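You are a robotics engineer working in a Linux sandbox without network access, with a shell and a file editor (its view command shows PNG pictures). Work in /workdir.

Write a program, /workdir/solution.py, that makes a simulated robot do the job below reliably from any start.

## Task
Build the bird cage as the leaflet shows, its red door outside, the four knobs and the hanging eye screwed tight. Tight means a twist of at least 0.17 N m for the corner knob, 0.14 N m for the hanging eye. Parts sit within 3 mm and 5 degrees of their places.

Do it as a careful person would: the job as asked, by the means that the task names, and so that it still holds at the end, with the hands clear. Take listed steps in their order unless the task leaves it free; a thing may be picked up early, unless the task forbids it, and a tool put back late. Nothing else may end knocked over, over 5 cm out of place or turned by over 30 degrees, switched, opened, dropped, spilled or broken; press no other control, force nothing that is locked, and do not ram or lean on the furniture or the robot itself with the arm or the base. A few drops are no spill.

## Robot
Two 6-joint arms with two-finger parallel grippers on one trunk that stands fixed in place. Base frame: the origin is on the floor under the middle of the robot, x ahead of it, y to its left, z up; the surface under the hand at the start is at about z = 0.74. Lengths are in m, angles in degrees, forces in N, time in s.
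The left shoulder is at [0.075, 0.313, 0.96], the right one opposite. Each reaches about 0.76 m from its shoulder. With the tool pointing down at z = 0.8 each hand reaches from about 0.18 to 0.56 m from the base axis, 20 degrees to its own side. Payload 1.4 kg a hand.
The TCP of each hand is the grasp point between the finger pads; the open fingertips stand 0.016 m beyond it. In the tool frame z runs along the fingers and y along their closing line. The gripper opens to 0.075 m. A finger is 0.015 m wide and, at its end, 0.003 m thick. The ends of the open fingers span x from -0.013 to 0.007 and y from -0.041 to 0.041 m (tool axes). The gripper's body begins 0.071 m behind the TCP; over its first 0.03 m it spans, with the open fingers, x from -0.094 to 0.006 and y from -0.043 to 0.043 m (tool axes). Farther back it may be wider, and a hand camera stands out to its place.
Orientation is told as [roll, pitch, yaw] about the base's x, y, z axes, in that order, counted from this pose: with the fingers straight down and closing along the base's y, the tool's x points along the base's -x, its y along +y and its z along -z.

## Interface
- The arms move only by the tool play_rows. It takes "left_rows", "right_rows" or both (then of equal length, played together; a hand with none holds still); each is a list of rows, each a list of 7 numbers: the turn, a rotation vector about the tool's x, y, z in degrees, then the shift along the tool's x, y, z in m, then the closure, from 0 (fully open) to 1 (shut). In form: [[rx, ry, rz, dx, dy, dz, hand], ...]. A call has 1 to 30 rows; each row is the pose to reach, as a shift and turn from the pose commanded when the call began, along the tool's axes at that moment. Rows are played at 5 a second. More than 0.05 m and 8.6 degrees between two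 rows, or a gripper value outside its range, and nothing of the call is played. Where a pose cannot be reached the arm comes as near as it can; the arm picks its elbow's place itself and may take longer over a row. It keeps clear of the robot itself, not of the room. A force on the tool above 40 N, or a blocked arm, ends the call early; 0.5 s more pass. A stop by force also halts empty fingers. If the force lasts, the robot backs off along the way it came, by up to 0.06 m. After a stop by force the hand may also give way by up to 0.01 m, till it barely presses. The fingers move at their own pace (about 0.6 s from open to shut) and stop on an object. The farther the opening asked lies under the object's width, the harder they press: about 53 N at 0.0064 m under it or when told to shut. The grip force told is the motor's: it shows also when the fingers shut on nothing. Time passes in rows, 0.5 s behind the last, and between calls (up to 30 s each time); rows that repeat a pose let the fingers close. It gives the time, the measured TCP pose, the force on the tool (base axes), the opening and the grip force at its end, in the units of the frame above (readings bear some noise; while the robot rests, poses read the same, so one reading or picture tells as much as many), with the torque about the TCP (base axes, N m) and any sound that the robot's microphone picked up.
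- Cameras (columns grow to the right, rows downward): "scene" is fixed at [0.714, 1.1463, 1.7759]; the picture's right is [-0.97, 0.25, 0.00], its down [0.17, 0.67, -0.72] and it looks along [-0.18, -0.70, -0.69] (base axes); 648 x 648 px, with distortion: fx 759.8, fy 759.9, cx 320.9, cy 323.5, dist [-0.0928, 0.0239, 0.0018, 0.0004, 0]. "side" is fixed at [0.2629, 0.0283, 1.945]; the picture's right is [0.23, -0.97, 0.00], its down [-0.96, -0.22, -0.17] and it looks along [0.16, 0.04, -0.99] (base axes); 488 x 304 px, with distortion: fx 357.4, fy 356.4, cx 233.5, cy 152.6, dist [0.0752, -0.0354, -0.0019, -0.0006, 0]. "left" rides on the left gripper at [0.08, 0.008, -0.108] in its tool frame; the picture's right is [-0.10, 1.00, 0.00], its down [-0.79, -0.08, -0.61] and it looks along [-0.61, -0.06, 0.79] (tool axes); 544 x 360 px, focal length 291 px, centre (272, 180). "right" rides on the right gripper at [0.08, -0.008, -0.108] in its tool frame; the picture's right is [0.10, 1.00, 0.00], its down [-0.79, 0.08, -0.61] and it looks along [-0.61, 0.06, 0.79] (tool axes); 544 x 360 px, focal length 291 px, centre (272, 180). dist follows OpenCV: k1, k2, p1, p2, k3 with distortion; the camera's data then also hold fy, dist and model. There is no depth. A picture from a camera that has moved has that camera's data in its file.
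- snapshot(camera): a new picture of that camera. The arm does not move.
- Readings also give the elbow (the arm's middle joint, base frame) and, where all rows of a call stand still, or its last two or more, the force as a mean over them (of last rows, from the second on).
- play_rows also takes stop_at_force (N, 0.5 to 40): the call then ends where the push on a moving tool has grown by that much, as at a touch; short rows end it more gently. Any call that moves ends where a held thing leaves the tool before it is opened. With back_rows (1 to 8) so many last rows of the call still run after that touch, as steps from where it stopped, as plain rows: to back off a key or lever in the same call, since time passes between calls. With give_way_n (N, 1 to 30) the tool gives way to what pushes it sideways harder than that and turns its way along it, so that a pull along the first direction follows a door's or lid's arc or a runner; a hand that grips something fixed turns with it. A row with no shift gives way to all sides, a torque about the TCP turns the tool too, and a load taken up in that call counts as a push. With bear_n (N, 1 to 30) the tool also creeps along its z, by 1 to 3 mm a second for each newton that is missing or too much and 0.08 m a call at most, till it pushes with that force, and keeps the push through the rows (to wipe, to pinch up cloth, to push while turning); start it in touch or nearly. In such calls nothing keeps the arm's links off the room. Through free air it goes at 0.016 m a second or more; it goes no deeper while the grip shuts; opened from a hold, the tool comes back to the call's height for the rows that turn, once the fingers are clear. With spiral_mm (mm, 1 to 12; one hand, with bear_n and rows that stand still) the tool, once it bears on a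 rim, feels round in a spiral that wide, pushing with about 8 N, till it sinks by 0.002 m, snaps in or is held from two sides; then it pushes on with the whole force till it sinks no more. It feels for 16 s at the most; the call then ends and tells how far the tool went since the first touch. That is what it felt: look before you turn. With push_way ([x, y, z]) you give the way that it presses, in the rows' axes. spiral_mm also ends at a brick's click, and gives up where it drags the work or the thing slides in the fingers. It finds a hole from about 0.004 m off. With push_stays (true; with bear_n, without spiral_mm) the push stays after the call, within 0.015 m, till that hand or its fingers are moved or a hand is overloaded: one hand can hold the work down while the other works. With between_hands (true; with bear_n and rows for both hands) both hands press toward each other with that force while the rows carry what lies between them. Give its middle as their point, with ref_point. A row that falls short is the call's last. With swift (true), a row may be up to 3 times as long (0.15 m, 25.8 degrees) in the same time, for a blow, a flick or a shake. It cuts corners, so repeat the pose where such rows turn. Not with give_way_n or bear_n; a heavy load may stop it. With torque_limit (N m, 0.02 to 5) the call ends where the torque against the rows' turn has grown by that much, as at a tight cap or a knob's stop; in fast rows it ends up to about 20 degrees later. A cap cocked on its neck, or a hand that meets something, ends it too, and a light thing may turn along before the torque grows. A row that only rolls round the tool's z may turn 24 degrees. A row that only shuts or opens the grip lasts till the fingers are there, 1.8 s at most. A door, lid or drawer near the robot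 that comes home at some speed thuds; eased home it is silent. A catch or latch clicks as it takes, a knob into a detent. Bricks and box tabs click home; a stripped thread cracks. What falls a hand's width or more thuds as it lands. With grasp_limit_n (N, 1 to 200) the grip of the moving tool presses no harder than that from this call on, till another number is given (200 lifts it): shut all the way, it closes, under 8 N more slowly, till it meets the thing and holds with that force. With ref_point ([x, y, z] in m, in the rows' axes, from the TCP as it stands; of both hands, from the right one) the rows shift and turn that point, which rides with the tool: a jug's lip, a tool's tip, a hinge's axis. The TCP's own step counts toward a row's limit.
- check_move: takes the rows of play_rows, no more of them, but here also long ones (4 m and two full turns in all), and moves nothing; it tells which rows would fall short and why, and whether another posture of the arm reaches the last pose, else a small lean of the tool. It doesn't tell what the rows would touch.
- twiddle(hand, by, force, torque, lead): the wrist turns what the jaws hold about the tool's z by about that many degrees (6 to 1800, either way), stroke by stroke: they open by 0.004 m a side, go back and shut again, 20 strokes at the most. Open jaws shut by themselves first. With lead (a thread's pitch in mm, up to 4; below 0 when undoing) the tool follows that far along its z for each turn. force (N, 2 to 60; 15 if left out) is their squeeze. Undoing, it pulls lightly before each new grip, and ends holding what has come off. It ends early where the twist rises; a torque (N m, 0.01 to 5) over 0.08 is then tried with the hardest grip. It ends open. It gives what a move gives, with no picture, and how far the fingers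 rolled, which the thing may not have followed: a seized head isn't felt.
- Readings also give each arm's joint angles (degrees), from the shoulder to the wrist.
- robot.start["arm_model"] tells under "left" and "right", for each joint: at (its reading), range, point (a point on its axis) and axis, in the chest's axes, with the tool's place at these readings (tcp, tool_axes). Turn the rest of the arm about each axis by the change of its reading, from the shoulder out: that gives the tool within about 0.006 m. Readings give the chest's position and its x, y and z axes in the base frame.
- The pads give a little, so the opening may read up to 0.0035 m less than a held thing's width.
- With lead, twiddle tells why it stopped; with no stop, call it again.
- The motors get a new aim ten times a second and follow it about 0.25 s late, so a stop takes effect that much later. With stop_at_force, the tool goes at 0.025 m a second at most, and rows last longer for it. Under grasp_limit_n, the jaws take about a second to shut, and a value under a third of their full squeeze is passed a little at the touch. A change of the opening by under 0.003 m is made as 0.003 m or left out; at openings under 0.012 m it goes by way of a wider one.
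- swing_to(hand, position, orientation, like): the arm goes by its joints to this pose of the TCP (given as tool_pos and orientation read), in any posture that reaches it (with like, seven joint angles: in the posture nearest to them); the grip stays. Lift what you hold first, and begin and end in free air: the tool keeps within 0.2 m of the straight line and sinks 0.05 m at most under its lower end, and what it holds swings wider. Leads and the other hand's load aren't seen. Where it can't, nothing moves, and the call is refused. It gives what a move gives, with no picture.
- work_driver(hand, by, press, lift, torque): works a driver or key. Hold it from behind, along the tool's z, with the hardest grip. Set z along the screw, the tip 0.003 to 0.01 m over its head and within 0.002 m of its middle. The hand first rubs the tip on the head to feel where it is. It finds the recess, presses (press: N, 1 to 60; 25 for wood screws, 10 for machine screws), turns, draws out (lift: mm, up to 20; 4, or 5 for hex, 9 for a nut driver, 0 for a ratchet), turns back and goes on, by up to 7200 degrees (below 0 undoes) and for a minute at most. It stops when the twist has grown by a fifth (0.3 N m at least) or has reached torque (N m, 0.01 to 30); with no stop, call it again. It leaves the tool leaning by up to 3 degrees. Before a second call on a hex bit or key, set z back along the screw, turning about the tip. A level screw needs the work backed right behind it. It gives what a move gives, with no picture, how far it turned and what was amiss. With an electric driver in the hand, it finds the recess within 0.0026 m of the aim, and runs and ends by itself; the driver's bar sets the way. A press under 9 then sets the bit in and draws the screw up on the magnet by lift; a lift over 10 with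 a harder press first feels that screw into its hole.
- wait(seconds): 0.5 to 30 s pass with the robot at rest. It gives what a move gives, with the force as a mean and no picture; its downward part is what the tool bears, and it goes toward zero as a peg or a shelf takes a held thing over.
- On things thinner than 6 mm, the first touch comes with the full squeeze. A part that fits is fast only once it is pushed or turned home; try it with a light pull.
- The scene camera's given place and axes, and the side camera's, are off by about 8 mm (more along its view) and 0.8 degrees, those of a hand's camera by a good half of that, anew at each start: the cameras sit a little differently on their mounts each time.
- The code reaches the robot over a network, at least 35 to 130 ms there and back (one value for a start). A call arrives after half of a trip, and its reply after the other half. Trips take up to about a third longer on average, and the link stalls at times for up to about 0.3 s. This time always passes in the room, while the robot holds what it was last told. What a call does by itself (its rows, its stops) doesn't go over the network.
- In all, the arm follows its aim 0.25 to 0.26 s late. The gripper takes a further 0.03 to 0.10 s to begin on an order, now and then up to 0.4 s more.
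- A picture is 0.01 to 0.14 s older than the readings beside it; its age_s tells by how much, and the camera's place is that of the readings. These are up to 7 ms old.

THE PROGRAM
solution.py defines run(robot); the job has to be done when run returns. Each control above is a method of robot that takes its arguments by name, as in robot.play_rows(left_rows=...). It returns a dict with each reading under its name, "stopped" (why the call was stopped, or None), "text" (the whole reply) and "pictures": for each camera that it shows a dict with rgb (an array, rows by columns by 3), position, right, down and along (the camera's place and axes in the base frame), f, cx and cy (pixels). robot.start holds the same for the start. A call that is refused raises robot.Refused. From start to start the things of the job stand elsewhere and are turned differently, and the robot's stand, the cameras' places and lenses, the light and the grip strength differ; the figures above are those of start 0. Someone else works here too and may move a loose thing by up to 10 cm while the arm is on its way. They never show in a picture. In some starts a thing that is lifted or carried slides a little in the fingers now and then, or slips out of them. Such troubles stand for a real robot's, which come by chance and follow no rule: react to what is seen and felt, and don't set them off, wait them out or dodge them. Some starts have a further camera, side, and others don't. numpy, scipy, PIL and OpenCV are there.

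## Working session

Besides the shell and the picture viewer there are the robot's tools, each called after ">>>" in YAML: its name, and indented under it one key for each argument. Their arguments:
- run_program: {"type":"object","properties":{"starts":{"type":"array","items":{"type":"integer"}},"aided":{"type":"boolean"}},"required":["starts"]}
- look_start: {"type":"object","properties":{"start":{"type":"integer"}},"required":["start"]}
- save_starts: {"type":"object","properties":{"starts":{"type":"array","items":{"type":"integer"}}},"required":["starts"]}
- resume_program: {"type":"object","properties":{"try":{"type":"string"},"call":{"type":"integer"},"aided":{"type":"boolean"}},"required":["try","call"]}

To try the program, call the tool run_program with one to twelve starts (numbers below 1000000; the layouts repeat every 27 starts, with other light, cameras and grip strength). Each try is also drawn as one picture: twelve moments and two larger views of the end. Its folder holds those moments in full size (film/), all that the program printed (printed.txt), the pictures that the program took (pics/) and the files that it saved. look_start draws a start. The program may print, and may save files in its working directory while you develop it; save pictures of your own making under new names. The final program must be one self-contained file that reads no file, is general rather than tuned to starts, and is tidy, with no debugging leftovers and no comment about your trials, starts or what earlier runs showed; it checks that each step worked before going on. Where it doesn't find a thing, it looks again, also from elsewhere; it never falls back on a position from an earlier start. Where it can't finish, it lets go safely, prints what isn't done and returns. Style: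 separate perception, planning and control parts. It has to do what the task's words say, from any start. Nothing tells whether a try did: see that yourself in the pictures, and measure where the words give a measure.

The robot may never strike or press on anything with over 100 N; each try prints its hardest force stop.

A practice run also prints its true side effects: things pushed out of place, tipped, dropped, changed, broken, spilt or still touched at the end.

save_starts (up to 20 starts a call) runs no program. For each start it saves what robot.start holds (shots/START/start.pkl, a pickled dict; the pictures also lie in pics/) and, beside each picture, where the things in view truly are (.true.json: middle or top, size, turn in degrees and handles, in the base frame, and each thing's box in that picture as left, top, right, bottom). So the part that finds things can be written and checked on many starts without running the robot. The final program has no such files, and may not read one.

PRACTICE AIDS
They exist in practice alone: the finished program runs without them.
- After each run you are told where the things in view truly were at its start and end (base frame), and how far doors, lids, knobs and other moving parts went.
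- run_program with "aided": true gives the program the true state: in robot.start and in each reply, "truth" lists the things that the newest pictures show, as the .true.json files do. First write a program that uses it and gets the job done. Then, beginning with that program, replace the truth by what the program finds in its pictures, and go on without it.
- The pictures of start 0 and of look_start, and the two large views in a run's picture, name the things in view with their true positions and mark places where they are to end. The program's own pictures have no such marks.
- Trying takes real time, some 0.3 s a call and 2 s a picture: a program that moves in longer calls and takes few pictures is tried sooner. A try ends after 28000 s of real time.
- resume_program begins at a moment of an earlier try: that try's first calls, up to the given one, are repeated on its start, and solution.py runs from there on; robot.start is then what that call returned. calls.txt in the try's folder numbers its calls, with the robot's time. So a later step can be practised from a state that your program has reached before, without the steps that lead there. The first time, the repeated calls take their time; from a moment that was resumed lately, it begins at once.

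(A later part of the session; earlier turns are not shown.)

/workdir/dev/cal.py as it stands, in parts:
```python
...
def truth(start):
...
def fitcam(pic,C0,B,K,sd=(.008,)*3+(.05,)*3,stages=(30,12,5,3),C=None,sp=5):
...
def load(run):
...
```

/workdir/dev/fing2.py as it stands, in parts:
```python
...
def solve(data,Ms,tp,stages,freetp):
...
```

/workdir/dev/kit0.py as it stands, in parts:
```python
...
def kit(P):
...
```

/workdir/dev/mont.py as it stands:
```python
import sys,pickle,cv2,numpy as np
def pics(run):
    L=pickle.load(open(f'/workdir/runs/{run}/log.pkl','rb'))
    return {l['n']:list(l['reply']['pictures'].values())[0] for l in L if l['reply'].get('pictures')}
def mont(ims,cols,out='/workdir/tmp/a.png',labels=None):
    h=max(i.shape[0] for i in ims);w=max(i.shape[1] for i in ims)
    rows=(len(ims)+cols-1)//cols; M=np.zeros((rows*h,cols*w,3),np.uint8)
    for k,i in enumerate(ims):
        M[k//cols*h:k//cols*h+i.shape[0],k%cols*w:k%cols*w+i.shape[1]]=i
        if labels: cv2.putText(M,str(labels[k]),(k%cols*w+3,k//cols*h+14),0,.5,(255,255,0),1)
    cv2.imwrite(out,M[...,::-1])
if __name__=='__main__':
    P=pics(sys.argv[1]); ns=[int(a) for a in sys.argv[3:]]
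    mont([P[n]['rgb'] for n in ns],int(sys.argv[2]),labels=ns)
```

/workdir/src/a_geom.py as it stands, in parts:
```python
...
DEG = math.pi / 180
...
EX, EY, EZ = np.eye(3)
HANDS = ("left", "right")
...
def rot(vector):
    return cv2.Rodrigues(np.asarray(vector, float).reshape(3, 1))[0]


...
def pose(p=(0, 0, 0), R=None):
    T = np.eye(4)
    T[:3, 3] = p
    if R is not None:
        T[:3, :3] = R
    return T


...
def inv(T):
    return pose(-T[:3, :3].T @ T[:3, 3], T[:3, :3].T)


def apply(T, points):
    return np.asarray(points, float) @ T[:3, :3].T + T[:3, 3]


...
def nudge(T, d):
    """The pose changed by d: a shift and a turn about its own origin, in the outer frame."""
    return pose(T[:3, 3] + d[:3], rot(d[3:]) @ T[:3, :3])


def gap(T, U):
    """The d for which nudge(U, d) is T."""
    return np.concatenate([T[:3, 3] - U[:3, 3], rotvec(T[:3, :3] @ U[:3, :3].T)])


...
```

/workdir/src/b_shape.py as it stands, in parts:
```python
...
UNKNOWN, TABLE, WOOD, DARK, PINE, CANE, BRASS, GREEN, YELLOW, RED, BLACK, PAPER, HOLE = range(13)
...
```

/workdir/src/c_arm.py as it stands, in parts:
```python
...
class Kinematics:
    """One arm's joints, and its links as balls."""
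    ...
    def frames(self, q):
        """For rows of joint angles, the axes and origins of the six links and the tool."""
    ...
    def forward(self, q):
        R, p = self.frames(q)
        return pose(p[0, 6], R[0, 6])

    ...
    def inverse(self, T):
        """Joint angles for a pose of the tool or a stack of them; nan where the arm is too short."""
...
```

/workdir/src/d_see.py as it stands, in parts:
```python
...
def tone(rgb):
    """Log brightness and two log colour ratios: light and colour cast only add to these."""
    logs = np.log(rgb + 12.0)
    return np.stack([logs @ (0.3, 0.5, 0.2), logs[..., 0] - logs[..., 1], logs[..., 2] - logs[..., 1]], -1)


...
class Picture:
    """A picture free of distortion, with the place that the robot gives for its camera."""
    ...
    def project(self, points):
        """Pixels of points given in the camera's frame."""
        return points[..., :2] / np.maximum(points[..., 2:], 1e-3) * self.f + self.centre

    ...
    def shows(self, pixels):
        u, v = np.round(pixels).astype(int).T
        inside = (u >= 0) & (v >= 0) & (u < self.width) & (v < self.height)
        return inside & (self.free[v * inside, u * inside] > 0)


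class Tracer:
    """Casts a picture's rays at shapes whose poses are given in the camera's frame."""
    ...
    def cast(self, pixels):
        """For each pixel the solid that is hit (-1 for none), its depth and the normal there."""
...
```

View /workdir/tmp/a.png

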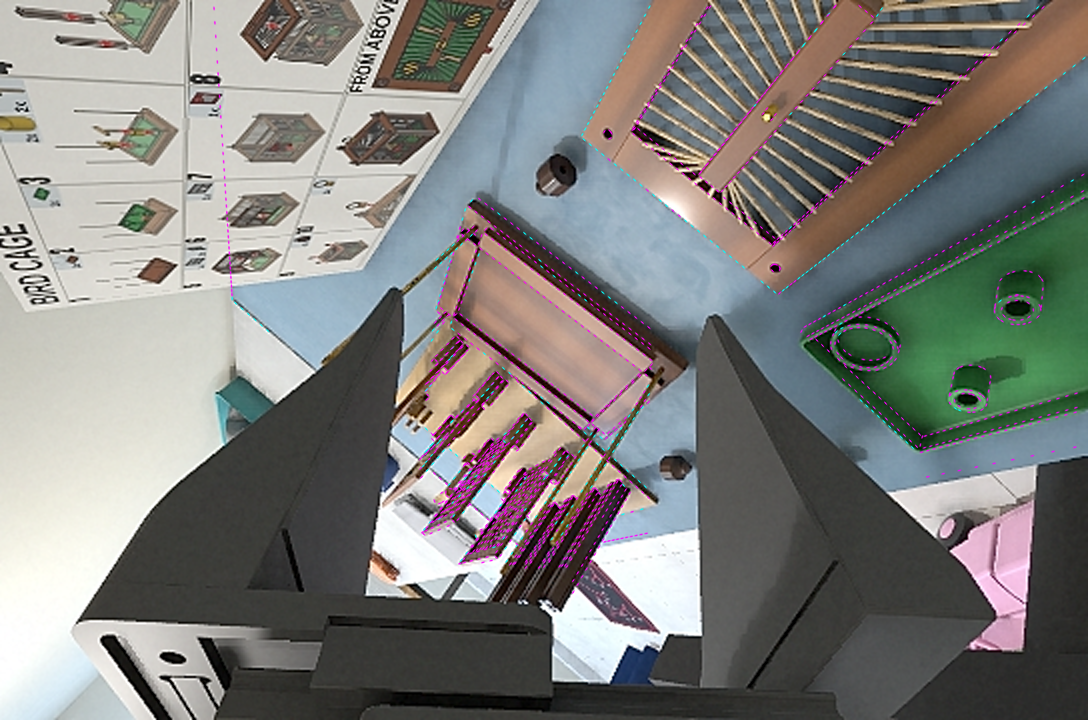

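```bash
cd /workdir/dev; cat > am2.py <<'EOF'
from cal import *
np.set_printoptions(precision=2,suppress=True,linewidth=200)
MASS=[(1,(0,0,.13),.6),(2,(-.05,0,.12),.6),(3,(0,0,.04),.35),(5,(0,0,0),.35),(6,(-.04,0,-.11),.7)]
def grav(K,q):
    R,p=(a[0] for a in K.frames(q)); axes=np.array([-K.side*EZ,R[1,:,1],R[2,:,1],R[3,:,1],-K.side*R[4,:,0],R[5,:,1]]); t=np.zeros(6)
    for k,c,m in MASS:
        x=p[k]+R[k]@c
        for j in range(min(k+1,6)): t[j]+=axes[j]@np.cross(x-p[j],-9.8*m*EZ)
    return t
for s in(1,2,3):
  D=pickle.load(open(f'../tmp/am{s}.pkl','rb')); L=pickle.load(open(f'../runs/007_start{s}/log.pkl','rb'))
  for h in HANDS:
    K=Kinematics(h); d=[x for x in D if x['hand']==h]
    sg={}; pq=None; b=np.zeros(6)
    for l in L:
        if l['name']!='snapshot':
            r=l['reply']; q=np.delete(np.array(r[h+'_joint angles']),2)
            if pq is not None: b=np.clip(b+(q-pq)/.2,-1,1)
            pq=q
        sg[l['n']]=b.copy()
    for x in d: x['q']=K.inverse(x['tool']); x['g']=grav(K,x['q']); x['s']=sg[x['n']]
    def model(p,x,mode):
        q=x['q'].copy()
        if 'o' in mode: q+=p[6:12]
        if 'g' in mode: q+=p[12:18]*x['g']
        if 'b' in mode: q+=p[18:24]*x['s']
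        if 's' in mode: q+=p[30:36]*(x['q']-np.array([0,.5,1.5,.5,1.5,0]))
        T=K.forward(q)@K.mount@pose(p[:3],rot(p[3:6]))
        if 'w' in mode: T=nudge(pose(K.shoulder),p[24:30])@pose(-K.shoulder)@T
        return T
    for x in d:
        c=np.linalg.inv(x['H'])*1.0+np.diag([.0005**2]*3+[.002**2]*3); x['W']=np.linalg.cholesky(np.linalg.inv(c)).T
    for mode in('e','o','og','ogb','ogbw','ogbs'):
        f=lambda p:np.r_[np.concatenate([x['W']@gap(x['C'],model(p,x,mode)) for x in d]),p*5]
        r=optimize.least_squares(f,np.zeros(36),loss='soft_l1',x_scale=.01,max_nfev=12); p=r.x
        G=np.array([gap(x['C'],model(p,x,mode)) for x in d])
        print(s,h,mode.ljust(5),'mad',1.48*np.median(np.abs(G[:,:3]),0)*1e3,1.48*np.median(np.abs(G[:,3:]),0)/DEG,round(r.cost))
        if mode=='ogb': print('    E',p[:3]*1e3,p[3:6]/DEG,'off',p[6:12]/DEG,'\n    sag',p[12:18]/DEG,'back',p[18:24]/DEG)
print(np.mean([x['g'] for x in d],0),np.std([x['g'] for x in d],0))
EOF
python3 am2.py
```

```text
1 left e     mad [4.78 5.1  9.06] [2.98 1.85 1.55] 3100
1 left o     mad [1.39 3.96 4.62] [0.17 0.1  0.24] 760
1 left og    mad [2.28 4.65 5.04] [0.17 0.22 0.25] 796
1 left ogb   mad [1.93 4.73 2.97] [0.17 0.33 0.09] 641
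    E [0.67 3.06 2.7 ] [-0.04  0.3  -0.04] off [-1.02  5.15 -4.59  5.8  -1.    0.21] 
    sag [ 0.   -0.23  0.25 -1.18  0.18 -0.37] back [-0.21 -0.07  0.05  0.02 -0.01 -0.04]
1 left ogbw  mad [1.23 0.47 0.84] [0.1  0.08 0.06] 168
1 left ogbs  mad [1.41 3.51 1.96] [0.16 0.43 0.26] 596
1 right e     mad [1.31 2.99 4.86] [1.09 0.4  0.32] 895
1 right o     mad [1.19 1.89 2.81] [0.23 0.13 0.16] 316
1 right og    mad [1.11 1.64 1.67] [0.19 0.19 0.17] 254
1 right ogb   mad [1.13 1.88 1.59] [0.18 0.19 0.09] 242
    E [ 0.95 -1.3  -1.79] [ 0.34 -0.83  1.25] off [ 0.33 -2.76  4.63 -2.8   0.79  1.51] 
    sag [-0.    0.16 -0.49  0.71  0.8   0.63] back [-0.09 -0.01  0.02  0.   -0.03 -0.01]
1 right ogbw  mad [0.55 1.02 0.92] [0.13 0.09 0.1 ] 129
1 right ogbs  mad [0.99 1.5  1.97] [0.14 0.23 0.16] 247
2 left e     mad [3.3  1.32 5.46] [1.48 2.81 0.42] 1980
2 left o     mad [1.46 1.67 1.66] [0.23 0.09 0.23] 410
2 left og    mad [1.54 1.61 1.26] [0.22 0.17 0.22] 390
2 left ogb   mad [1.67 1.14 1.5 ] [0.22 0.14 0.07] 341
    E [ 4.31 -1.91 -0.55] [-0.08 -0.5   1.09] off [ 0.    2.32 -1.22  3.81 -0.03 -1.2 ] 
    sag [ 0.   -0.06 -0.42  0.46  0.77  0.  ] back [-0.19  0.02  0.07  0.01 -0.   -0.03]
2 left ogbw  mad [0.72 0.74 0.68] [0.18 0.2  0.07] 186
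2 left ogbs  mad [0.56 0.69 0.96] [0.21 0.16 0.19] 241
2 right e     mad [1.25 1.71 1.42] [0.21 0.14 0.21] 279
2 right o     mad [1.1  0.93 1.3 ] [0.17 0.14 0.2 ] 188
2 right og    mad [1.15 0.92 1.05] [0.14 0.17 0.19] 166
2 right ogb   mad [0.92 0.99 1.15] [0.15 0.18 0.09] 125
    E [ 3.7  -1.92 -4.  ] [-0.29 -0.16  0.15] off [-0.28 -0.7   1.63 -0.56 -0.07  0.24] 
    sag [-0.    0.05 -0.16  0.45  0.37  5.56] back [-0.12 -0.04 -0.02 -0.02 -0.05 -0.05]
2 right ogbw  mad [0.57 0.57 0.66] [0.08 0.11 0.07] 69
2 right ogbs  mad [0.98 0.83 1.17] [0.13 0.16 0.08] 116
3 left e     mad [1.22 2.32 0.97] [0.64 0.22 0.21] 426
3 left o     mad [0.92 1.09 0.9 ] [0.39 0.16 0.2 ] 284
3 left og    mad [0.86 1.06 0.88] [0.39 0.14 0.21] 281
3 left ogb   mad [0.79 0.76 0.74] [0.42 0.13 0.06] 230
    E [-2.18  0.01 -1.97] [ 0.04 -0.4   0.59] off [ 0.47  0.16  0.6   0.02  0.4  -0.7 ] 
    sag [ 0.    0.   -0.14  0.37 -0.06  0.52] back [-0.15 -0.01  0.01  0.01 -0.03 -0.02]
3 left ogbw  mad [0.35 0.64 0.64] [0.16 0.1  0.22] 119
3 left ogbs  mad [0.69 0.64 0.88] [0.41 0.13 0.08] 220
3 right e     mad [2.75 2.69 4.31] [2.28 2.48 0.57] 2336
3 right o     mad [2.33 2.5  4.61] [0.47 0.33 0.21] 636
3 right og    mad [2.78 3.16 3.89] [0.55 0.37 0.32] 731
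3 right ogb   mad [3.45 3.33 2.58] [0.55 0.38 0.15] 744
    E [-12.85   7.22  -9.62] [ 0.57  1.04 -1.79] off [ 0.44  0.63  0.08  0.58  2.32 -2.15] 
    sag [-0.    0.11  0.38  0.34 -0.04 -0.01] back [-0.14 -0.09 -0.03  0.11 -0.01  0.04]
3 right ogbw  mad [1.91 2.08 2.03] [0.24 0.17 0.13] 392
3 right ogbs  mad [2.89 2.83 2.8 ] [0.43 0.28 0.16] 645
[0.   5.53 4.34 0.23 0.01 0.  ] [0.   1.22 0.21 0.23 0.07 0.01]
```

```bash
cd /workdir/dev; cat > am3.py <<'EOF'
exec(open('am2.py').read().split('for s in(1')[0])
def getdata(s,h):
    D=pickle.load(open(f'../tmp/am{s}.pkl','rb')); L=LL[s]
    K=Kinematics(h); d=[x for x in D if x['hand']==h]; sg={}; pq=None; b=np.zeros(6)
    for l in L:
        if l['name']!='snapshot':
            r=l['reply']; q=np.delete(np.array(r[h+'_joint angles']),2)
            if pq is not None: b=np.clip(b+(q-pq)/.2,-1,1)
            pq=q
        sg[l['n']]=b.copy()
    for x in d:
        x['q']=K.inverse(x['tool']); x['g']=grav(K,x['q']); x['s']=sg[x['n']]
        c=np.linalg.inv(x['H'])*1.0+np.diag([.0003**2]*3+[.001**2]*3); x['W']=np.linalg.cholesky(np.linalg.inv(c)).T
    return K,d
LL={s:[{k:({a:b for a,b in v.items() if a!='pictures'} if k=='reply' else v) for k,v in l.items()} for l in pickle.load(open(f'../runs/007_start{s}/log.pkl','rb'))] for s in(1,2,3)}
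def model(K,p,d):
    q=np.array([x['q'] for x in d]); g=np.array([x['g'] for x in d]); sg=np.array([x['s'] for x in d])
    qq=q+p[6:12]+p[12:18]*g+p[18:24]*sg+p[30:36]*(q-np.array([0,.5,1.5,.5,1.5,0]))+p[36:42]*np.tanh(g/.03)+p[42:48]*np.sin(q)+p[48:54]*np.cos(q)
    R,o=K.frames(qq); T=np.tile(np.eye(4),(len(q),1,1)); T[:,:3,:3]=R[:,6]; T[:,:3,3]=o[:,6]+np.einsum('nij,j->ni',R[:,1],p[54:57])+np.einsum('nij,j->ni',R[:,2],p[57:60])
    return nudge(pose(K.shoulder),p[24:30])@pose(-K.shoulder)@T@K.mount@pose(p[:3],rot(p[3:6]))
IDX=dict(e=range(6),o=range(6,12),g=range(12,18),b=range(18,24),t=range(24,27),r=range(27,30),s=range(30,36),p=range(36,42),c=range(42,54),l=range(54,60))
def fit(K,d,mode):
    idx=np.concatenate([list(IDX[m]) for m in mode]); p=np.zeros(60); W=np.array([x['W'] for x in d])
    def res(p): return np.array([gap(x['C'],T) for x,T in zip(d,model(K,p,d))])
    for it in range(10):
        G=res(p); r=np.einsum('nij,nj->ni',W,G); w=1/(1+(r**2).sum(1)/(12 if it>3 else 1000))
        J=np.stack([np.einsum('nij,nj->ni',W,res(p+np.eye(60)[i]*1e-6)-G)/1e-6 for i in idx],-1)
        H=np.einsum('n,nij,nik->jk',w,J,J)+np.eye(len(idx))*100; p[idx]-=np.linalg.solve(H,np.einsum('n,nij,ni->j',w,J,r)+100*p[idx])
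    return p,G,np.log(1+(r**2).sum(1)/12).mean()
if __name__=='__main__':
  for s in(1,2,3):
    for h in HANDS:
        K,d=getdata(s,h); print(s,h,' '.join(f'{m}:{fit(K,d,m)[2]:.2f}' for m in('eot','eotb','eotbr','eotbg','eotbp','eotbs','eotbc','eotbl','eotbgpsl')))
        p,G,c=fit(K,d,'eotbgp'); print('   mad',1.48*np.median(np.abs(G[:,:3]),0)*1e3,1.48*np.median(np.abs(G[:,3:]),0)/DEG,'E',p[:3]*1e3,p[3:6]/DEG,'t',p[24:27]*1e3,'\n   off',p[6:12]/DEG,'sag',p[12:18]/DEG,'back',p[18:24]/DEG,'play',p[36:42]/DEG)
EOF
python3 am3.py
```

```text
1 left eot:1.11 eotb:0.77 eotbr:0.57 eotbg:0.70 eotbp:0.70 eotbs:0.70 eotbc:0.65 eotbl:0.76 eotbgpsl:0.62
   mad [0.4  0.47 0.75] [0.1  0.09 0.07] E [-1.79  0.23 -0.5 ] [-0.    0.45 -0.17] t [22.02 -1.61 -5.87] 
   off [-0.63 -0.   -0.94  6.08 -1.02  0.42] sag [ 0.    0.04  0.29 -0.07 -0.54 -0.98] back [-0.17 -0.03 -0.01 -0.01 -0.04 -0.03] play [ 0.   -0.   -0.94  0.39  0.17  0.04]
1 right eot:0.90 eotb:0.69 eotbr:0.60 eotbg:0.63 eotbp:0.66 eotbs:0.63 eotbc:0.61 eotbl:0.69 eotbgpsl:0.60
   mad [0.73 0.91 1.2 ] [0.15 0.13 0.08] E [ 0.15 -2.15  1.4 ] [ 0.34 -0.8   1.16] t [-8.62 -2.71  1.18] 
   off [ 0.15 -0.29  0.06 -2.1   0.7   1.41] sag [ 0.    0.06  0.02  0.3   0.45 -2.84] back [-0.13  0.    0.01 -0.   -0.03 -0.01] play [ 0.   -0.29  0.06  0.04  0.07  0.19]
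2 left eot:1.04 eotb:0.67 eotbr:0.52 eotbg:0.58 eotbp:0.62 eotbs:0.60 eotbc:0.59 eotbl:0.65 eotbgpsl:0.51
   mad [0.35 0.61 0.61] [0.15 0.06 0.06] E [ 2.59 -0.44 -4.32] [-0.02 -0.39  1.04] t [ 9.4  -0.23  2.13] 
   off [ 0.22 -0.07  0.49  2.09 -0.03 -1.08] sag [ 0.    0.05 -0.11  0.41  0.54  0.01] back [-0.16 -0.03  0.   -0.   -0.03 -0.02] play [ 0.   -0.07  0.49  0.03  0.07 -0.  ]
2 right eot:0.86 eotb:0.56 eotbr:0.48 eotbg:0.51 eotbp:0.54 eotbs:0.48 eotbc:0.46 eotbl:0.55 eotbgpsl:0.46
   mad [0.65 0.75 1.18] [0.14 0.14 0.09] E [ 4.58 -2.08 -3.25] [-0.27 -0.23  0.23] t [-0.26 -2.25 -1.13] 
   off [-0.04 -0.21  0.17 -0.09 -0.03  0.36] sag [ 0.    0.04 -0.02  0.29  0.49 -1.07] back [-0.14 -0.03 -0.   -0.01 -0.03 -0.05] play [ 0.   -0.21  0.17  0.02  0.01  0.19]
3 left eot:1.35 eotb:1.11 eotbr:0.35 eotbg:1.10 eotbp:1.07 eotbs:1.09 eotbc:1.07 eotbl:1.10 eotbgpsl:0.86
   mad [0.61 0.67 0.88] [0.25 0.13 0.09] E [-1.38 -0.74 -1.  ] [-0.02 -0.55  0.74] t [-1.37 -2.71  2.27] 
   off [ 0.02  0.14 -0.17 -0.17  0.43 -0.92] sag [ 0.    0.01  0.09  0.36 -5.68 -0.64] back [-0.16 -0.01 -0.   -0.02 -0.   -0.01] play [ 0.    0.14 -0.17  0.04  0.53  0.02]
3 right eot:1.65 eotb:1.53 eotbr:1.12 eotbg:1.41 eotbp:1.48 eotbs:1.42 eotbc:1.39 eotbl:1.47 eotbgpsl:1.31
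   mad [1.44 2.77 3.47] [0.31 0.33 0.11] E [-5.65 -2.59 -4.7 ] [ 0.28  0.66 -2.08] t [18.17  3.71 -0.88] 
   off [ 0.58 -0.59  1.6   3.16  2.23 -2.09] sag [ 0.    0.13 -0.5   0.93  1.58 -0.64] back [-0.12 -0.    0.01 -0.   -0.06 -0.01] play [ 0.   -0.59  1.6   0.44 -0.03 -0.21]
```

```bash
cd /workdir/dev; cat > am4.py <<'EOF'
from am3 import *
for s in(1,2,3):
    for h in HANDS:
        K,d=getdata(s,h); print(s,h,' '.join(f'{m}:{fit(K,d,m)[2]:.2f}' for m in('eotbr','eotbrg','eotbrp','eotbrs','eotbrc','eotbrl')))
        p,G,c=fit(K,d,'eotbrg'); print('   mad',1.48*np.median(np.abs(G[:,:3]),0)*1e3,1.48*np.median(np.abs(G[:,3:]),0)/DEG,'E',p[:3]*1e3,p[3:6]/DEG,'t',p[24:27]*1e3,p[27:30]/DEG,'\n   off',p[6:12]/DEG,'sag',p[12:18]/DEG,'back',p[18:24]/DEG)
        if s==3 and h=='right':
            for x,g in list(zip(d,G))[::3]: print(x['n'],x['tag'],g[:3]*1e3,g[3:]/DEG,np.sqrt(np.diag(np.linalg.inv(x['H'])))[:3]*1e3,(x['q']/DEG).round(0),round(x['w'],2))
EOF
python3 am4.py; python3 - <<'EOF'
import pickle
for s in (1,2,3):
    d=pickle.load(open(f'/workdir/shots/{s}/start.pkl','rb')); print(d['chest position'],d['chest axes'])
L=pickle.load(open('/workdir/runs/007_start3/log.pkl','rb'))
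print([ (l['reply'].get('chest position'),l['reply'].get('chest axes')) for l in L if l['name']=='play_rows'][::20])
EOF
```

```text
1 left eotbr:0.57 eotbrg:0.46 eotbrp:0.49 eotbrs:0.46 eotbrc:0.43 eotbrl:0.54
   mad [0.44 0.3  0.52] [0.08 0.07 0.05] E [-1.69  0.11 -0.64] [ 0.07  0.4  -0.25] t [22.79 -0.58 -6.01] [ 0.3  -0.54  0.31] 
   off [-0.31  0.31 -1.03  6.25 -1.3   0.45] sag [ 0.    0.04  0.14  0.32  1.22 -0.04] back [-0.16 -0.02  0.01 -0.   -0.04 -0.05]
1 right eotbr:0.60 eotbrg:0.47 eotbrp:0.55 eotbrs:0.50 eotbrc:0.47 eotbrl:0.60
   mad [0.52 0.81 0.97] [0.06 0.13 0.08] E [-0.16 -1.94  1.91] [ 0.47 -0.73  1.29] t [-8.99 -3.8   0.34] [ 0.22 -0.91  0.11] 
   off [ 0.11  0.26 -0.55 -2.06  0.61  1.46] sag [0.   0.07 0.15 0.26 1.77 0.25] back [-0.14  0.    0.02  0.01 -0.03 -0.02]
2 left eotbr:0.52 eotbrg:0.31 eotbrp:0.43 eotbrs:0.36 eotbrc:0.34 eotbrl:0.49
   mad [0.27 0.41 0.38] [0.07 0.05 0.05] E [ 2.91 -0.79 -3.69] [ 0.05 -0.47  1.01] t [ 9.69 -0.03  1.11] [ 0.07 -0.75 -0.08] 
   off [ 0.08  0.42 -0.37  2.39 -0.22 -1.11] sag [ 0.    0.05  0.15  0.35  1.75 -0.66] back [-0.16 -0.02  0.01 -0.   -0.06 -0.03]
2 right eotbr:0.48 eotbrg:0.33 eotbrp:0.42 eotbrs:0.33 eotbrc:0.32 eotbrl:0.47
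   mad [0.56 0.55 0.79] [0.07 0.12 0.07] E [ 4.63 -2.4  -1.93] [-0.11 -0.21  0.35] t [-0.3  -3.35 -0.76] [ 0.16 -0.85  0.05] 
   off [ 0.05  0.19  0.41 -0.16 -0.03  0.43] sag [ 0.    0.05 -0.02  0.47  1.91  1.44] back [-0.14 -0.03 -0.   -0.01 -0.02 -0.04]
3 left eotbr:0.35 eotbrg:0.24 eotbrp:0.27 eotbrs:0.25 eotbrc:0.24 eotbrl:0.34
   mad [0.38 0.41 0.49] [0.04 0.06 0.05] E [-1.24 -0.89 -0.55] [ 0.12 -0.62  0.67] t [ 0.48 -2.12  1.32] [ 0.08 -1.4  -0.01] 
   off [ 0.01  1.01  0.36 -0.1   0.14 -0.9 ] sag [ 0.    0.04 -0.    0.42  1.63  0.02] back [-0.16 -0.01  0.01 -0.   -0.06 -0.01]
3 right eotbr:1.12 eotbrg:1.00 eotbrp:1.04 eotbrs:1.00 eotbrc:0.98 eotbrl:1.09
   mad [1.12 1.75 1.55] [0.15 0.22 0.11] E [-6.86 -3.28 -3.56] [ 0.31  0.91 -1.79] t [17.14  1.   -4.07] [-0.12 -1.64  0.34] 
   off [ 0.34  0.67  0.63  4.13  1.81 -2.02] sag [ 0.    0.08 -0.11  0.74  2.81  2.24] back [-0.12 -0.02  0.   -0.01 -0.05 -0.01]
7 big [-0.33 -0.45  0.81] [-0.08  0.04 -0.11] [0.83 0.71 1.25] [ 20.  31.  53.  82.  83. -51.] 0.15
19 big [-0.89 -1.59 -0.73] [ 0.07 -0.16  0.17] [0.77 1.08 0.93] [ 23.  18.  71.  84. 103. -22.] 0.22
30 small [-0.31 -0.94 -0.19] [ 0.07 -0.02  0.07] [0.65 0.65 0.82] [38. 15. 73. 82. 89. 13.] 0.16
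45 big [ 0.17 -1.18 -0.83] [ 0.12 -0.04  0.02] [0.92 0.83 0.57] [  19.   22.   68.   49.   89. -111.] 0.21
57 big [-0.61  1.37 -1.03] [ 0.01 -0.1   0.  ] [0.71 0.45 0.76] [ 18.  20.  79.  61.  79. -61.] 0.13
67 small [ 0.8  -1.43  7.11] [-0.3   0.27 -0.03] [1.17 0.67 0.92] [ -3.   7.  87.  75.  76. -72.] 0.12
84 big [1.14 2.57 0.05] [-0.14 -0.05 -0.13] [0.91 0.88 0.62] [ 21.  19.  79.  80.  89. -69.] 0.18
96 big [-0.35 -1.49 -3.57] [ 0.26 -0.24  0.05] [1.12 1.19 1.53] [-17.   3.  95.  81.  89. -69.] 0.14
106 small [  1.54  -6.57 -16.27] [ 0.54 -1.23  0.62] [1.05 1.09 1.07] [ 19.   8.  89.  82. 113. -18.] 0.13
118 big [ 0.97 -4.5  -2.4 ] [0.58 0.05 0.13] [1.   2.32 1.52] [ -16.  -27.  120.   53.   89. -113.] 0.16
133 big [  2.95   8.31 -12.89] [-0.48 -0.76 -0.12] [0.54 0.87 0.94] [ 27.   1. 100.  69. 101. -19.] 0.14
143 small [1.45 0.96 2.22] [-0.23  0.34 -0.03] [0.73 0.73 0.57] [ 17.  23.  74.  76.  80. -84.] 0.17
155 big [0.76 2.15 0.52] [-0.05  0.16 -0.08] [0.82 0.73 0.92] [ 20.  12.  85.  77.  84. -47.] 0.18
164 small [-0.32 -0.64 -0.56] [0.05 0.   0.1 ] [0.48 0.57 0.61] [34.  9. 96. 70. 95. 19.] 0.21
183 small [-0.77 -0.55 -2.12] [ 0.35 -0.15  0.08] [0.68 0.68 1.08] [ 13.   2. 100.  76.  75. -16.] 0.19
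195 big [0.36 0.25 0.08] [-0.02  0.04  0.05] [1.09 0.55 0.69] [  -4.   25.   66.   81.   81. -103.] 0.19
207 big [-0.73 -2.03 -3.08] [ 0.22 -0.25  0.07] [0.67 0.59 0.83] [ 9.  1. 94. 79. 90. -7.] 0.17
217 small [1.6  2.04 1.05] [-0.18  0.16 -0.03] [0.86 0.66 1.35] [ 20.   5.  83.  79.  79. -40.] 0.14
229 big [-0.45  0.12  0.24] [-0.06 -0.01  0.01] [0.56 0.45 0.59] [26. 25. 72. 76. 95. 28.] 0.19
[-0.0, 0.0, 0.9599] [[1.0, 0.0, 0.0], [0.0, 1.0, 0.0], [0.0, 0.0, 1.0]]
[-0.0001, 0.0001, 0.96] [[1.0, 0.0, 0.0], [0.0, 1.0, 0.0], [0.0, 0.0, 1.0]]
[0.0001, -0.0, 0.9601] [[1.0, 0.0004, 0.0], [-0.0004, 1.0, 0.0], [0.0, 0.0, 1.0]]
[([0.0001, -0.0, 0.9601], [[1.0, 0.0, 0.0], [0.0, 1.0, 0.0], [0.0, 0.0, 1.0]]), ([0.0001, -0.0, 0.9601], [[1.0, 0.0, 0.0], [0.0, 1.0, 0.0], [0.0, 0.0, 1.0]]), ([0.0001, -0.0, 0.9601], [[1.0, 0.0, 0.0], [0.0, 1.0, 0.0], [0.0, 0.0, 1.0]]), ([0.0001, -0.0, 0.9601], [[1.0, 0.0, 0.0], [0.0, 1.0, 0.0], [0.0, 0.0, 1.0]]), ([0.0001, -0.0, 0.9601], [[1.0, 0.0, 0.0], [0.0, 1.0, 0.0], [0.0, 0.0, 1.0]])]
```

```bash
cd /workdir/dev
python3 - <<'EOF'
import pickle
L=pickle.load(open('/workdir/runs/005_start19/log.pkl','rb'))
print([(l['n'],l['tag']) for l in L if l['name']=='snapshot'])
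L=pickle.load(open('/workdir/runs/004_start8/log.pkl','rb'))
print([(l['n'],l['tag']) for l in L if l['name']=='snapshot'])
EOF
cat > t.py <<'EOF'
from mont import *
P=pics('005_start19'); ns=[4,6,8,10,12,14,36,38,40,42,44,55,57,59,61,63]
ims=[]
for n in ns:
    if n in P: ims.append(cv2.resize((255*(P[n]['rgb'][10:190,170:380]/255.)**.7).astype('uint8'),None,fx=1.5,fy=1.5,interpolation=cv2.INTER_CUBIC))
mont(ims,4,labels=[n for n in ns if n in P])
EOF
python3 t.py
```

```text
[(4, 'eye'), (6, 'eye'), (8, 'eye'), (10, 'eye'), (12, 'eye'), (14, 'eye'), (17, 'tray'), (19, 'tray'), (21, 'tray'), (23, 'tray'), (25, 'tray'), (27, 'roof'), (29, 'roof'), (31, 'roof'), (33, 'roof'), (36, 'knob'), (38, 'knob'), (40, 'knob'), (42, 'knob'), (44, 'knob'), (47, 'base'), (49, 'base'), (51, 'base'), (55, 'door'), (57, 'door'), (59, 'door'), (61, 'door'), (63, 'door'), (65, 'perch'), (67, 'perch'), (69, 'perch'), (71, 'perch'), (74, 'rack'), (76, 'rack'), (78, 'rack'), (80, 'rack'), (82, 'rack'), (84, 'rack'), (86, 'rack'), (88, 'rack'), (90, 'rack'), (92, 'rack'), (94, 'rack'), (96, 'rack'), (98, ''), (99, '')]
[(4, 'leaf 0.93 0.285'), (6, 'leaf 0.93 0.185'), (8, 'leaf 0.93 0.085'), (10, 'leaf 0.93 -0.015'), (12, 'leaf 0.86 0.285'), (14, 'leaf 0.86 0.185'), (16, 'leaf 0.86 0.085'), (18, 'leaf 0.86 -0.015'), (20, 'leaf 0.78 0.285'), (22, 'leaf 0.78 0.185'), (24, 'leaf 0.78 0.085'), (26, 'leaf 0.78 -0.015'), (29, 'posts'), (31, 'posts'), (33, 'posts'), (35, 'panels'), (37, 'panels'), (39, 'panels'), (41, 'perch'), (43, 'perch'), (45, 'perch'), (48, 'base'), (50, 'base'), (53, 'tray'), (55, 'tray'), (57, 'tray'), (59, 'tray'), (61, 'roof'), (63, 'roof'), (65, 'cup'), (67, 'cup'), (69, ''), (70, '')]
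```

View /workdir/tmp/a.png

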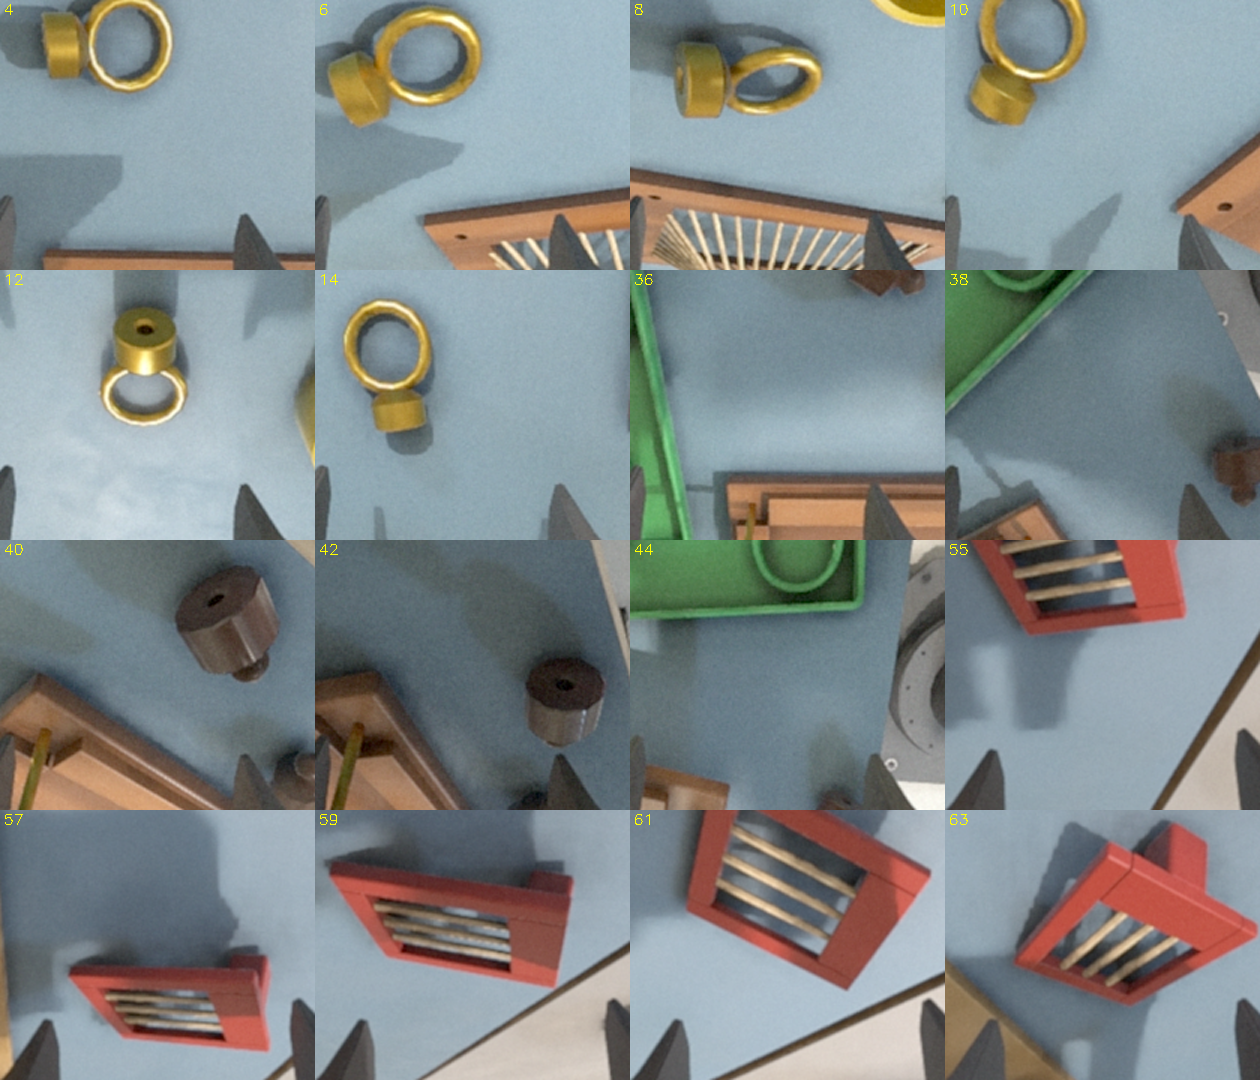

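```bash
cd /workdir/dev; cat > t.py <<'EOF'
from ba import *
sets,P=pickle.load(open('../tmp/sets3.pkl','rb'))[:2]
K=kit(P); ims=[]; lab=[]
for S in sets:
    T=[b[1] for b in S['B'] if b[0]=='doorway'][0]
    for p in S['pics']:
        Tc=inv(p.C)@T; c=apply(Tc,[0,0,.05]); px=p.project(c); eye=inv(Tc)[:3,3]
        if c[2]>0 and c[2]<.36 and 40<px[0]<500 and 40<px[1]<300:
            R=min(.06*p.f/c[2],100); M=np.array([[R/150,0,px[0]-R],[0,R/150,px[1]-R]])
            ims.append(cv2.warpAffine((255*(p.rgb/255.)**.7).astype('uint8'),M,(300,300),flags=cv2.INTER_CUBIC|cv2.WARP_INVERSE_MAP)); lab.append(f'{len(ims)} {(eye*1e3).round().astype(int)}')
print(len(ims)); mont(ims[:12],4,labels=lab)
EOF
python3 t.py
```

```text
20
```

View /workdir/tmp/a.png

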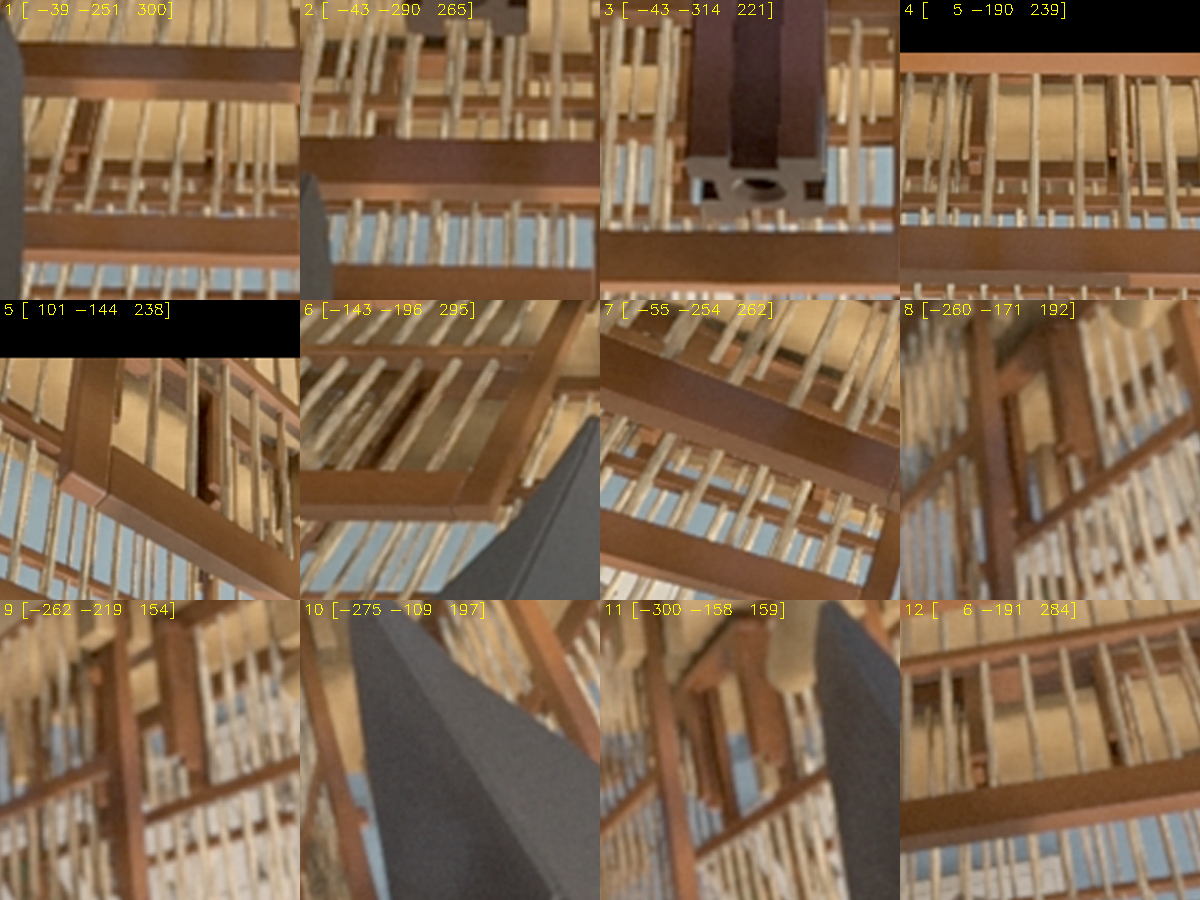

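```bash
cd /workdir/dev; cat > col.py <<'EOF'
from cal import *
np.set_printoptions(precision=2,suppress=True,linewidth=200)
sets,P=pickle.load(open('../tmp/sets3.pkl','rb'))[:2]; K=kit(P); rng=np.random.default_rng(0)
names='UNKNOWN TABLE WOOD DARK PINE CANE BRASS GREEN YELLOW RED BLACK PAPER HOLE'.split()
groups={}
for i,S in enumerate(sets):
    for p in S['pics']: groups.setdefault((i,p.hand),[]).append((p,[(b[0],b[1]) for b in S['B']]))
for s in(1,2,3):
    pics=load(f'007_start{s}'); B=truth(s)
    for x in pickle.load(open(f'../tmp/am{s}.pkl','rb'))[::3]:
        p=pics[x['n']]; p.C=x['C']; groups.setdefault((s+10,p.hand),[]).append((p,B))
for s in range(0,40):
    d=pickle.load(open(f'../shots/{s}/start.pkl','rb')); p=Picture(d['pictures']['scene']); B=truth(s)
    p.C=fitcam(p,p.given,B,K,sd=(.01,)*3+(.015,)*3,stages=(20,8,3))[0]; groups[(100+s,'scene')]=[(p,B)]
ALL={}
for g,v in groups.items():
    T=[];M=[];I=[]
    for i,(p,B) in enumerate(v):
        tr=Tracer(p,[(K[n],inv(p.C)@X) for n,X in B]); px=rng.uniform((0,0),(p.width-1,p.height-1),(6000 if len(v)>1 else 60000,2)).round(); px=px[p.shows(px)]
        m=[np.where(s>=0,tr.material[s],0) for s in (tr.cast(px+o)[0] for o in((0,0),(1.2,0),(-1.2,0),(0,1.2),(0,-1.2)))]; ok=(np.array(m)==m[0]).all(0)
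        t=tone(p.smooth[px[ok,1].astype(int),px[ok,0].astype(int)]); T.append(t); M.append(m[0][ok])
    T=np.vstack(T);M=np.concatenate(M); tb=T[(M==TABLE)&(T[:,2]-T[:,1]>.15)]; ref=np.median(tb,0); ALL[g]=(T,M,ref)
    if g[0]<108: print(g,ref,np.percentile(tb,[10,90],axis=0).T.ravel())
R=np.array([v[2] for v in ALL.values()]); print(R.mean(0),R.std(0))
for kind in('hand','scene'):
  for m in range(1,13):
    t=np.vstack([T[M==m]-ref for g,(T,M,ref) in ALL.items() if (g[1]=='scene')==(kind=='scene')])
    if len(t): print(kind,names[m].ljust(7),len(t),np.percentile(t,[5,25,50,75,95],axis=0).T)
pickle.dump(ALL,open('../tmp/col.pkl','wb'))
EOF
python3 col.py | tr -d '\n' | sed 's/\(hand [A-Z]\|scene [A-Z]\|(\)/\n\1/g'
```

```text
(0, 'left') [ 5.01 -0.14  0.04] [ 4.63  5.17 -0.16 -0.12  0.03  0.05]
(0, 'right') [ 4.99 -0.16  0.03] [ 4.55  5.25 -0.19 -0.14  0.01  0.05]
(1, 'right') [ 4.98 -0.17  0.07] [ 4.64  5.15 -0.2  -0.14  0.03  0.09]
(1, 'left') [ 4.96 -0.14  0.08] [ 4.71  5.1  -0.16 -0.11  0.07  0.09]
(11, 'left') [ 5.04 -0.2   0.08] [ 4.69  5.29 -0.23 -0.16  0.06  0.1 ]
(11, 'right') [ 4.81 -0.19  0.11] [ 4.39  5.04 -0.22 -0.14  0.07  0.13]
(12, 'left') [ 4.81 -0.25  0.18] [ 4.56  5.   -0.27 -0.2   0.14  0.2 ]
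(12, 'right') [ 4.78 -0.2   0.14] [ 4.45  5.   -0.22 -0.15  0.08  0.16]
(13, 'left') [ 4.94 -0.15  0.04] [ 4.55  5.11 -0.16 -0.13  0.03  0.05]
(13, 'right') [ 4.88 -0.13  0.05] [ 4.55  5.05 -0.15 -0.11  0.04  0.07]
(100, 'scene') [ 5.08 -0.17  0.07] [ 4.86  5.29 -0.18 -0.15  0.06  0.09]
(101, 'scene') [ 4.99 -0.21  0.09] [ 4.67  5.18 -0.23 -0.18  0.07  0.1 ]
(102, 'scene') [ 4.7  -0.24  0.18] [ 4.43  4.97 -0.26 -0.2   0.13  0.2 ]
(103, 'scene') [ 4.39 -0.1   0.07] [ 4.36  4.47 -0.12 -0.08  0.05  0.09]
(104, 'scene') [ 4.96 -0.16  0.07] [ 4.63  5.16 -0.17 -0.13  0.05  0.08]
(105, 'scene') [ 4.85 -0.18  0.09] [ 4.53  4.98 -0.19 -0.16  0.06  0.1 ]
(106, 'scene') [ 4.95 -0.19  0.1 ] [ 4.66  5.13 -0.21 -0.17  0.09  0.12]
(107, 'scene') [ 4.8  -0.13  0.08] [ 4.64  5.03 -0.15 -0.11  0.06  0.09][nan nan nan] [nan nan nan]
hand TABLE   220415 [[-0.62 -0.2  -0.    0.13  0.38] [-0.03 -0.01  0.01  0.05  0.29] [-0.25 -0.04 -0.01  0.01  0.02]]
hand WOOD    67717 [[-1.08 -0.72 -0.39 -0.2   0.04] [ 0.41  0.53  0.59  0.62  0.68] [-0.65 -0.53 -0.46 -0.39 -0.25]]
hand DARK    13769 [[-1.85 -1.26 -0.95 -0.67 -0.35] [ 0.24  0.4   0.48  0.54  0.65] [-0.59 -0.48 -0.32 -0.2  -0.06]]
hand PINE    38791 [[-0.71 -0.3   0.    0.16  0.33] [ 0.34  0.39  0.4   0.43  0.47] [-0.57 -0.52 -0.5  -0.46 -0.36]]
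hand CANE    4289 [[-0.66 -0.3  -0.09  0.14  0.45] [ 0.25  0.32  0.36  0.4   0.49] [-0.57 -0.46 -0.38 -0.32 -0.22]]
hand BRASS   1045 [[-0.99 -0.76 -0.61 -0.41  0.19] [ 0.02  0.35  0.44  0.51  0.62] [-1.16 -0.92 -0.78 -0.48 -0.09]]
hand GREEN   30088 [[-1.17 -0.7  -0.48 -0.25 -0.03] [-0.67 -0.53 -0.47 -0.4  -0.26] [-0.77 -0.7  -0.66 -0.61 -0.49]]
hand YELLOW  1078 [[-1.35 -0.8  -0.47 -0.19  0.17] [ 0.23  0.3   0.33  0.4   0.48] [-1.72 -1.35 -1.12 -0.86 -0.5 ]]
hand RED     440 [[-0.9  -0.56 -0.42 -0.27  0.02] [ 0.5   0.92  1.02  1.09  1.16] [-0.29 -0.24 -0.21 -0.16 -0.06]]
hand HOLE    16 [[-1.9  -1.7  -1.52 -1.28 -0.85] [ 0.59  0.65  0.69  0.77  0.88] [-0.55 -0.49 -0.4  -0.36 -0.27]]
scene TABLE   712992 [[nan nan nan nan nan] [nan nan nan nan nan] [nan nan nan nan nan]]
scene WOOD    79083 [[nan nan nan nan nan] [nan nan nan nan nan] [nan nan nan nan nan]]
scene DARK    21170 [[nan nan nan nan nan] [nan nan nan nan nan] [nan nan nan nan nan]]
scene PINE    107852 [[nan nan nan nan nan] [nan nan nan nan nan] [nan nan nan nan nan]]
scene CANE    5239 [[nan nan nan nan nan] [nan nan nan nan nan] [nan nan nan nan nan]]
scene BRASS   223 [[nan nan nan nan nan] [nan nan nan nan nan] [nan nan nan nan nan]]
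scene GREEN   17733 [[nan nan nan nan nan] [nan nan nan nan nan] [nan nan nan nan nan]]
scene YELLOW  2054 [[nan nan nan nan nan] [nan nan nan nan nan] [nan nan nan nan nan]]
scene RED     3489 [[nan nan nan nan nan] [nan nan nan nan nan] [nan nan nan nan nan]]
numpy/_core/fromnumeric.py:3860: RuntimeWarning: Mean of empty slice.
  return _methods._mean(a, axis=axis, dtype=dtype,
numpy/_core/_methods.py:136: RuntimeWarning: invalid value encountered in divide
  ret = um.true_divide(
```

```bash
cd /workdir/dev; cat > t.py <<'EOF'
from cal import *
ims=[];lab=[]
for s in range(3,40,2):
    d=pickle.load(open(f'../shots/{s}/start.pkl','rb')); ims.append(cv2.resize(d['pictures']['scene']['rgb'],(240,240),interpolation=cv2.INTER_AREA)); lab.append(f"{s} {'S' if 'side' in d['pictures'] else ''}")
mont(ims[:18],6,labels=lab)
ALL=pickle.load(open('../tmp/col.pkl','rb')); np.set_printoptions(precision=2,suppress=True,linewidth=200)
for g,(T,M,ref) in ALL.items():
    if g[1]=='scene' and g[0]%3==1: print(g[0]-100,*[np.median(T[M==m],0) for m in(TABLE,WOOD,PINE,DARK,GREEN)])
EOF
python3 t.py
```

```text
0 [ 5.09 -0.16  0.07] [ 4.64  0.44 -0.42] [ 5.12  0.25 -0.45] [ 4.12  0.34 -0.34] [ 4.59 -0.69 -0.65]
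3 [ 4.87 -0.05  0.  ] [ 4.74  0.4  -0.28] [ 5.06  0.27 -0.32] [ 3.63  0.41 -0.3 ] [ 4.51 -0.57 -0.65]
6 [ 4.96 -0.18  0.1 ] [ 4.48  0.41 -0.38] [ 4.97  0.22 -0.41] [ 3.8   0.31 -0.34] [ 4.48 -0.73 -0.61]
9 [ 4.84 -0.15  0.11] [ 4.39  0.45 -0.38] [ 4.9   0.26 -0.4 ] [ 3.67  0.35 -0.22] [ 4.38 -0.69 -0.6 ]
12 [ 4.63 -0.04 -0.01] [ 4.45  0.45 -0.31] [ 4.8   0.3  -0.35] [ 3.45  0.36 -0.19] [ 3.86 -0.57 -0.68]
15 [ 5.07 -0.16  0.11] [ 4.59  0.44 -0.37] [ 5.11  0.24 -0.4 ] [ 4.01  0.33 -0.2 ] [ 4.51 -0.68 -0.58]
18 [ 4.83 -0.23  0.17] [ 4.35  0.36 -0.28] [ 4.73  0.2  -0.34] [ 3.81  0.32 -0.29] [ 4.33 -0.71 -0.51]
21 [ 4.88 -0.1   0.04] [ 4.35  0.5  -0.44] [ 4.86  0.32 -0.48] [ 3.64  0.4  -0.26] [ 4.37 -0.62 -0.65]
24 [ 5.05 -0.15  0.09] [ 4.58  0.45 -0.4 ] [ 5.13  0.24 -0.39] [ 4.01  0.32 -0.37] [ 4.56 -0.69 -0.61]
27 [ 5.04 -0.13  0.04] [ 4.53  0.47 -0.46] [ 5.05  0.27 -0.47] [ 3.89  0.36 -0.25] [ 4.49 -0.69 -0.69]
30 [ 4.97 -0.12  0.04] [ 4.47  0.48 -0.45] [ 5.02  0.28 -0.48] [ 3.82  0.37 -0.24] [ 4.37 -0.64 -0.67]
33 [ 4.98 -0.11  0.06] [ 4.44  0.49 -0.41] [ 4.99  0.3  -0.46] [ 3.79  0.36 -0.19] [ 4.44 -0.64 -0.63]
36 [ 4.96 -0.12  0.06] [ 4.47  0.48 -0.42] [ 4.93  0.29 -0.45] [ 3.9   0.37 -0.37] [ 4.42 -0.65 -0.65]
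39 [ 4.78 -0.24  0.14] [ 4.23  0.37 -0.34] [ 4.91  0.18 -0.37] [ 3.85  0.29 -0.27] [ 4.1  -0.72 -0.5 ]
```

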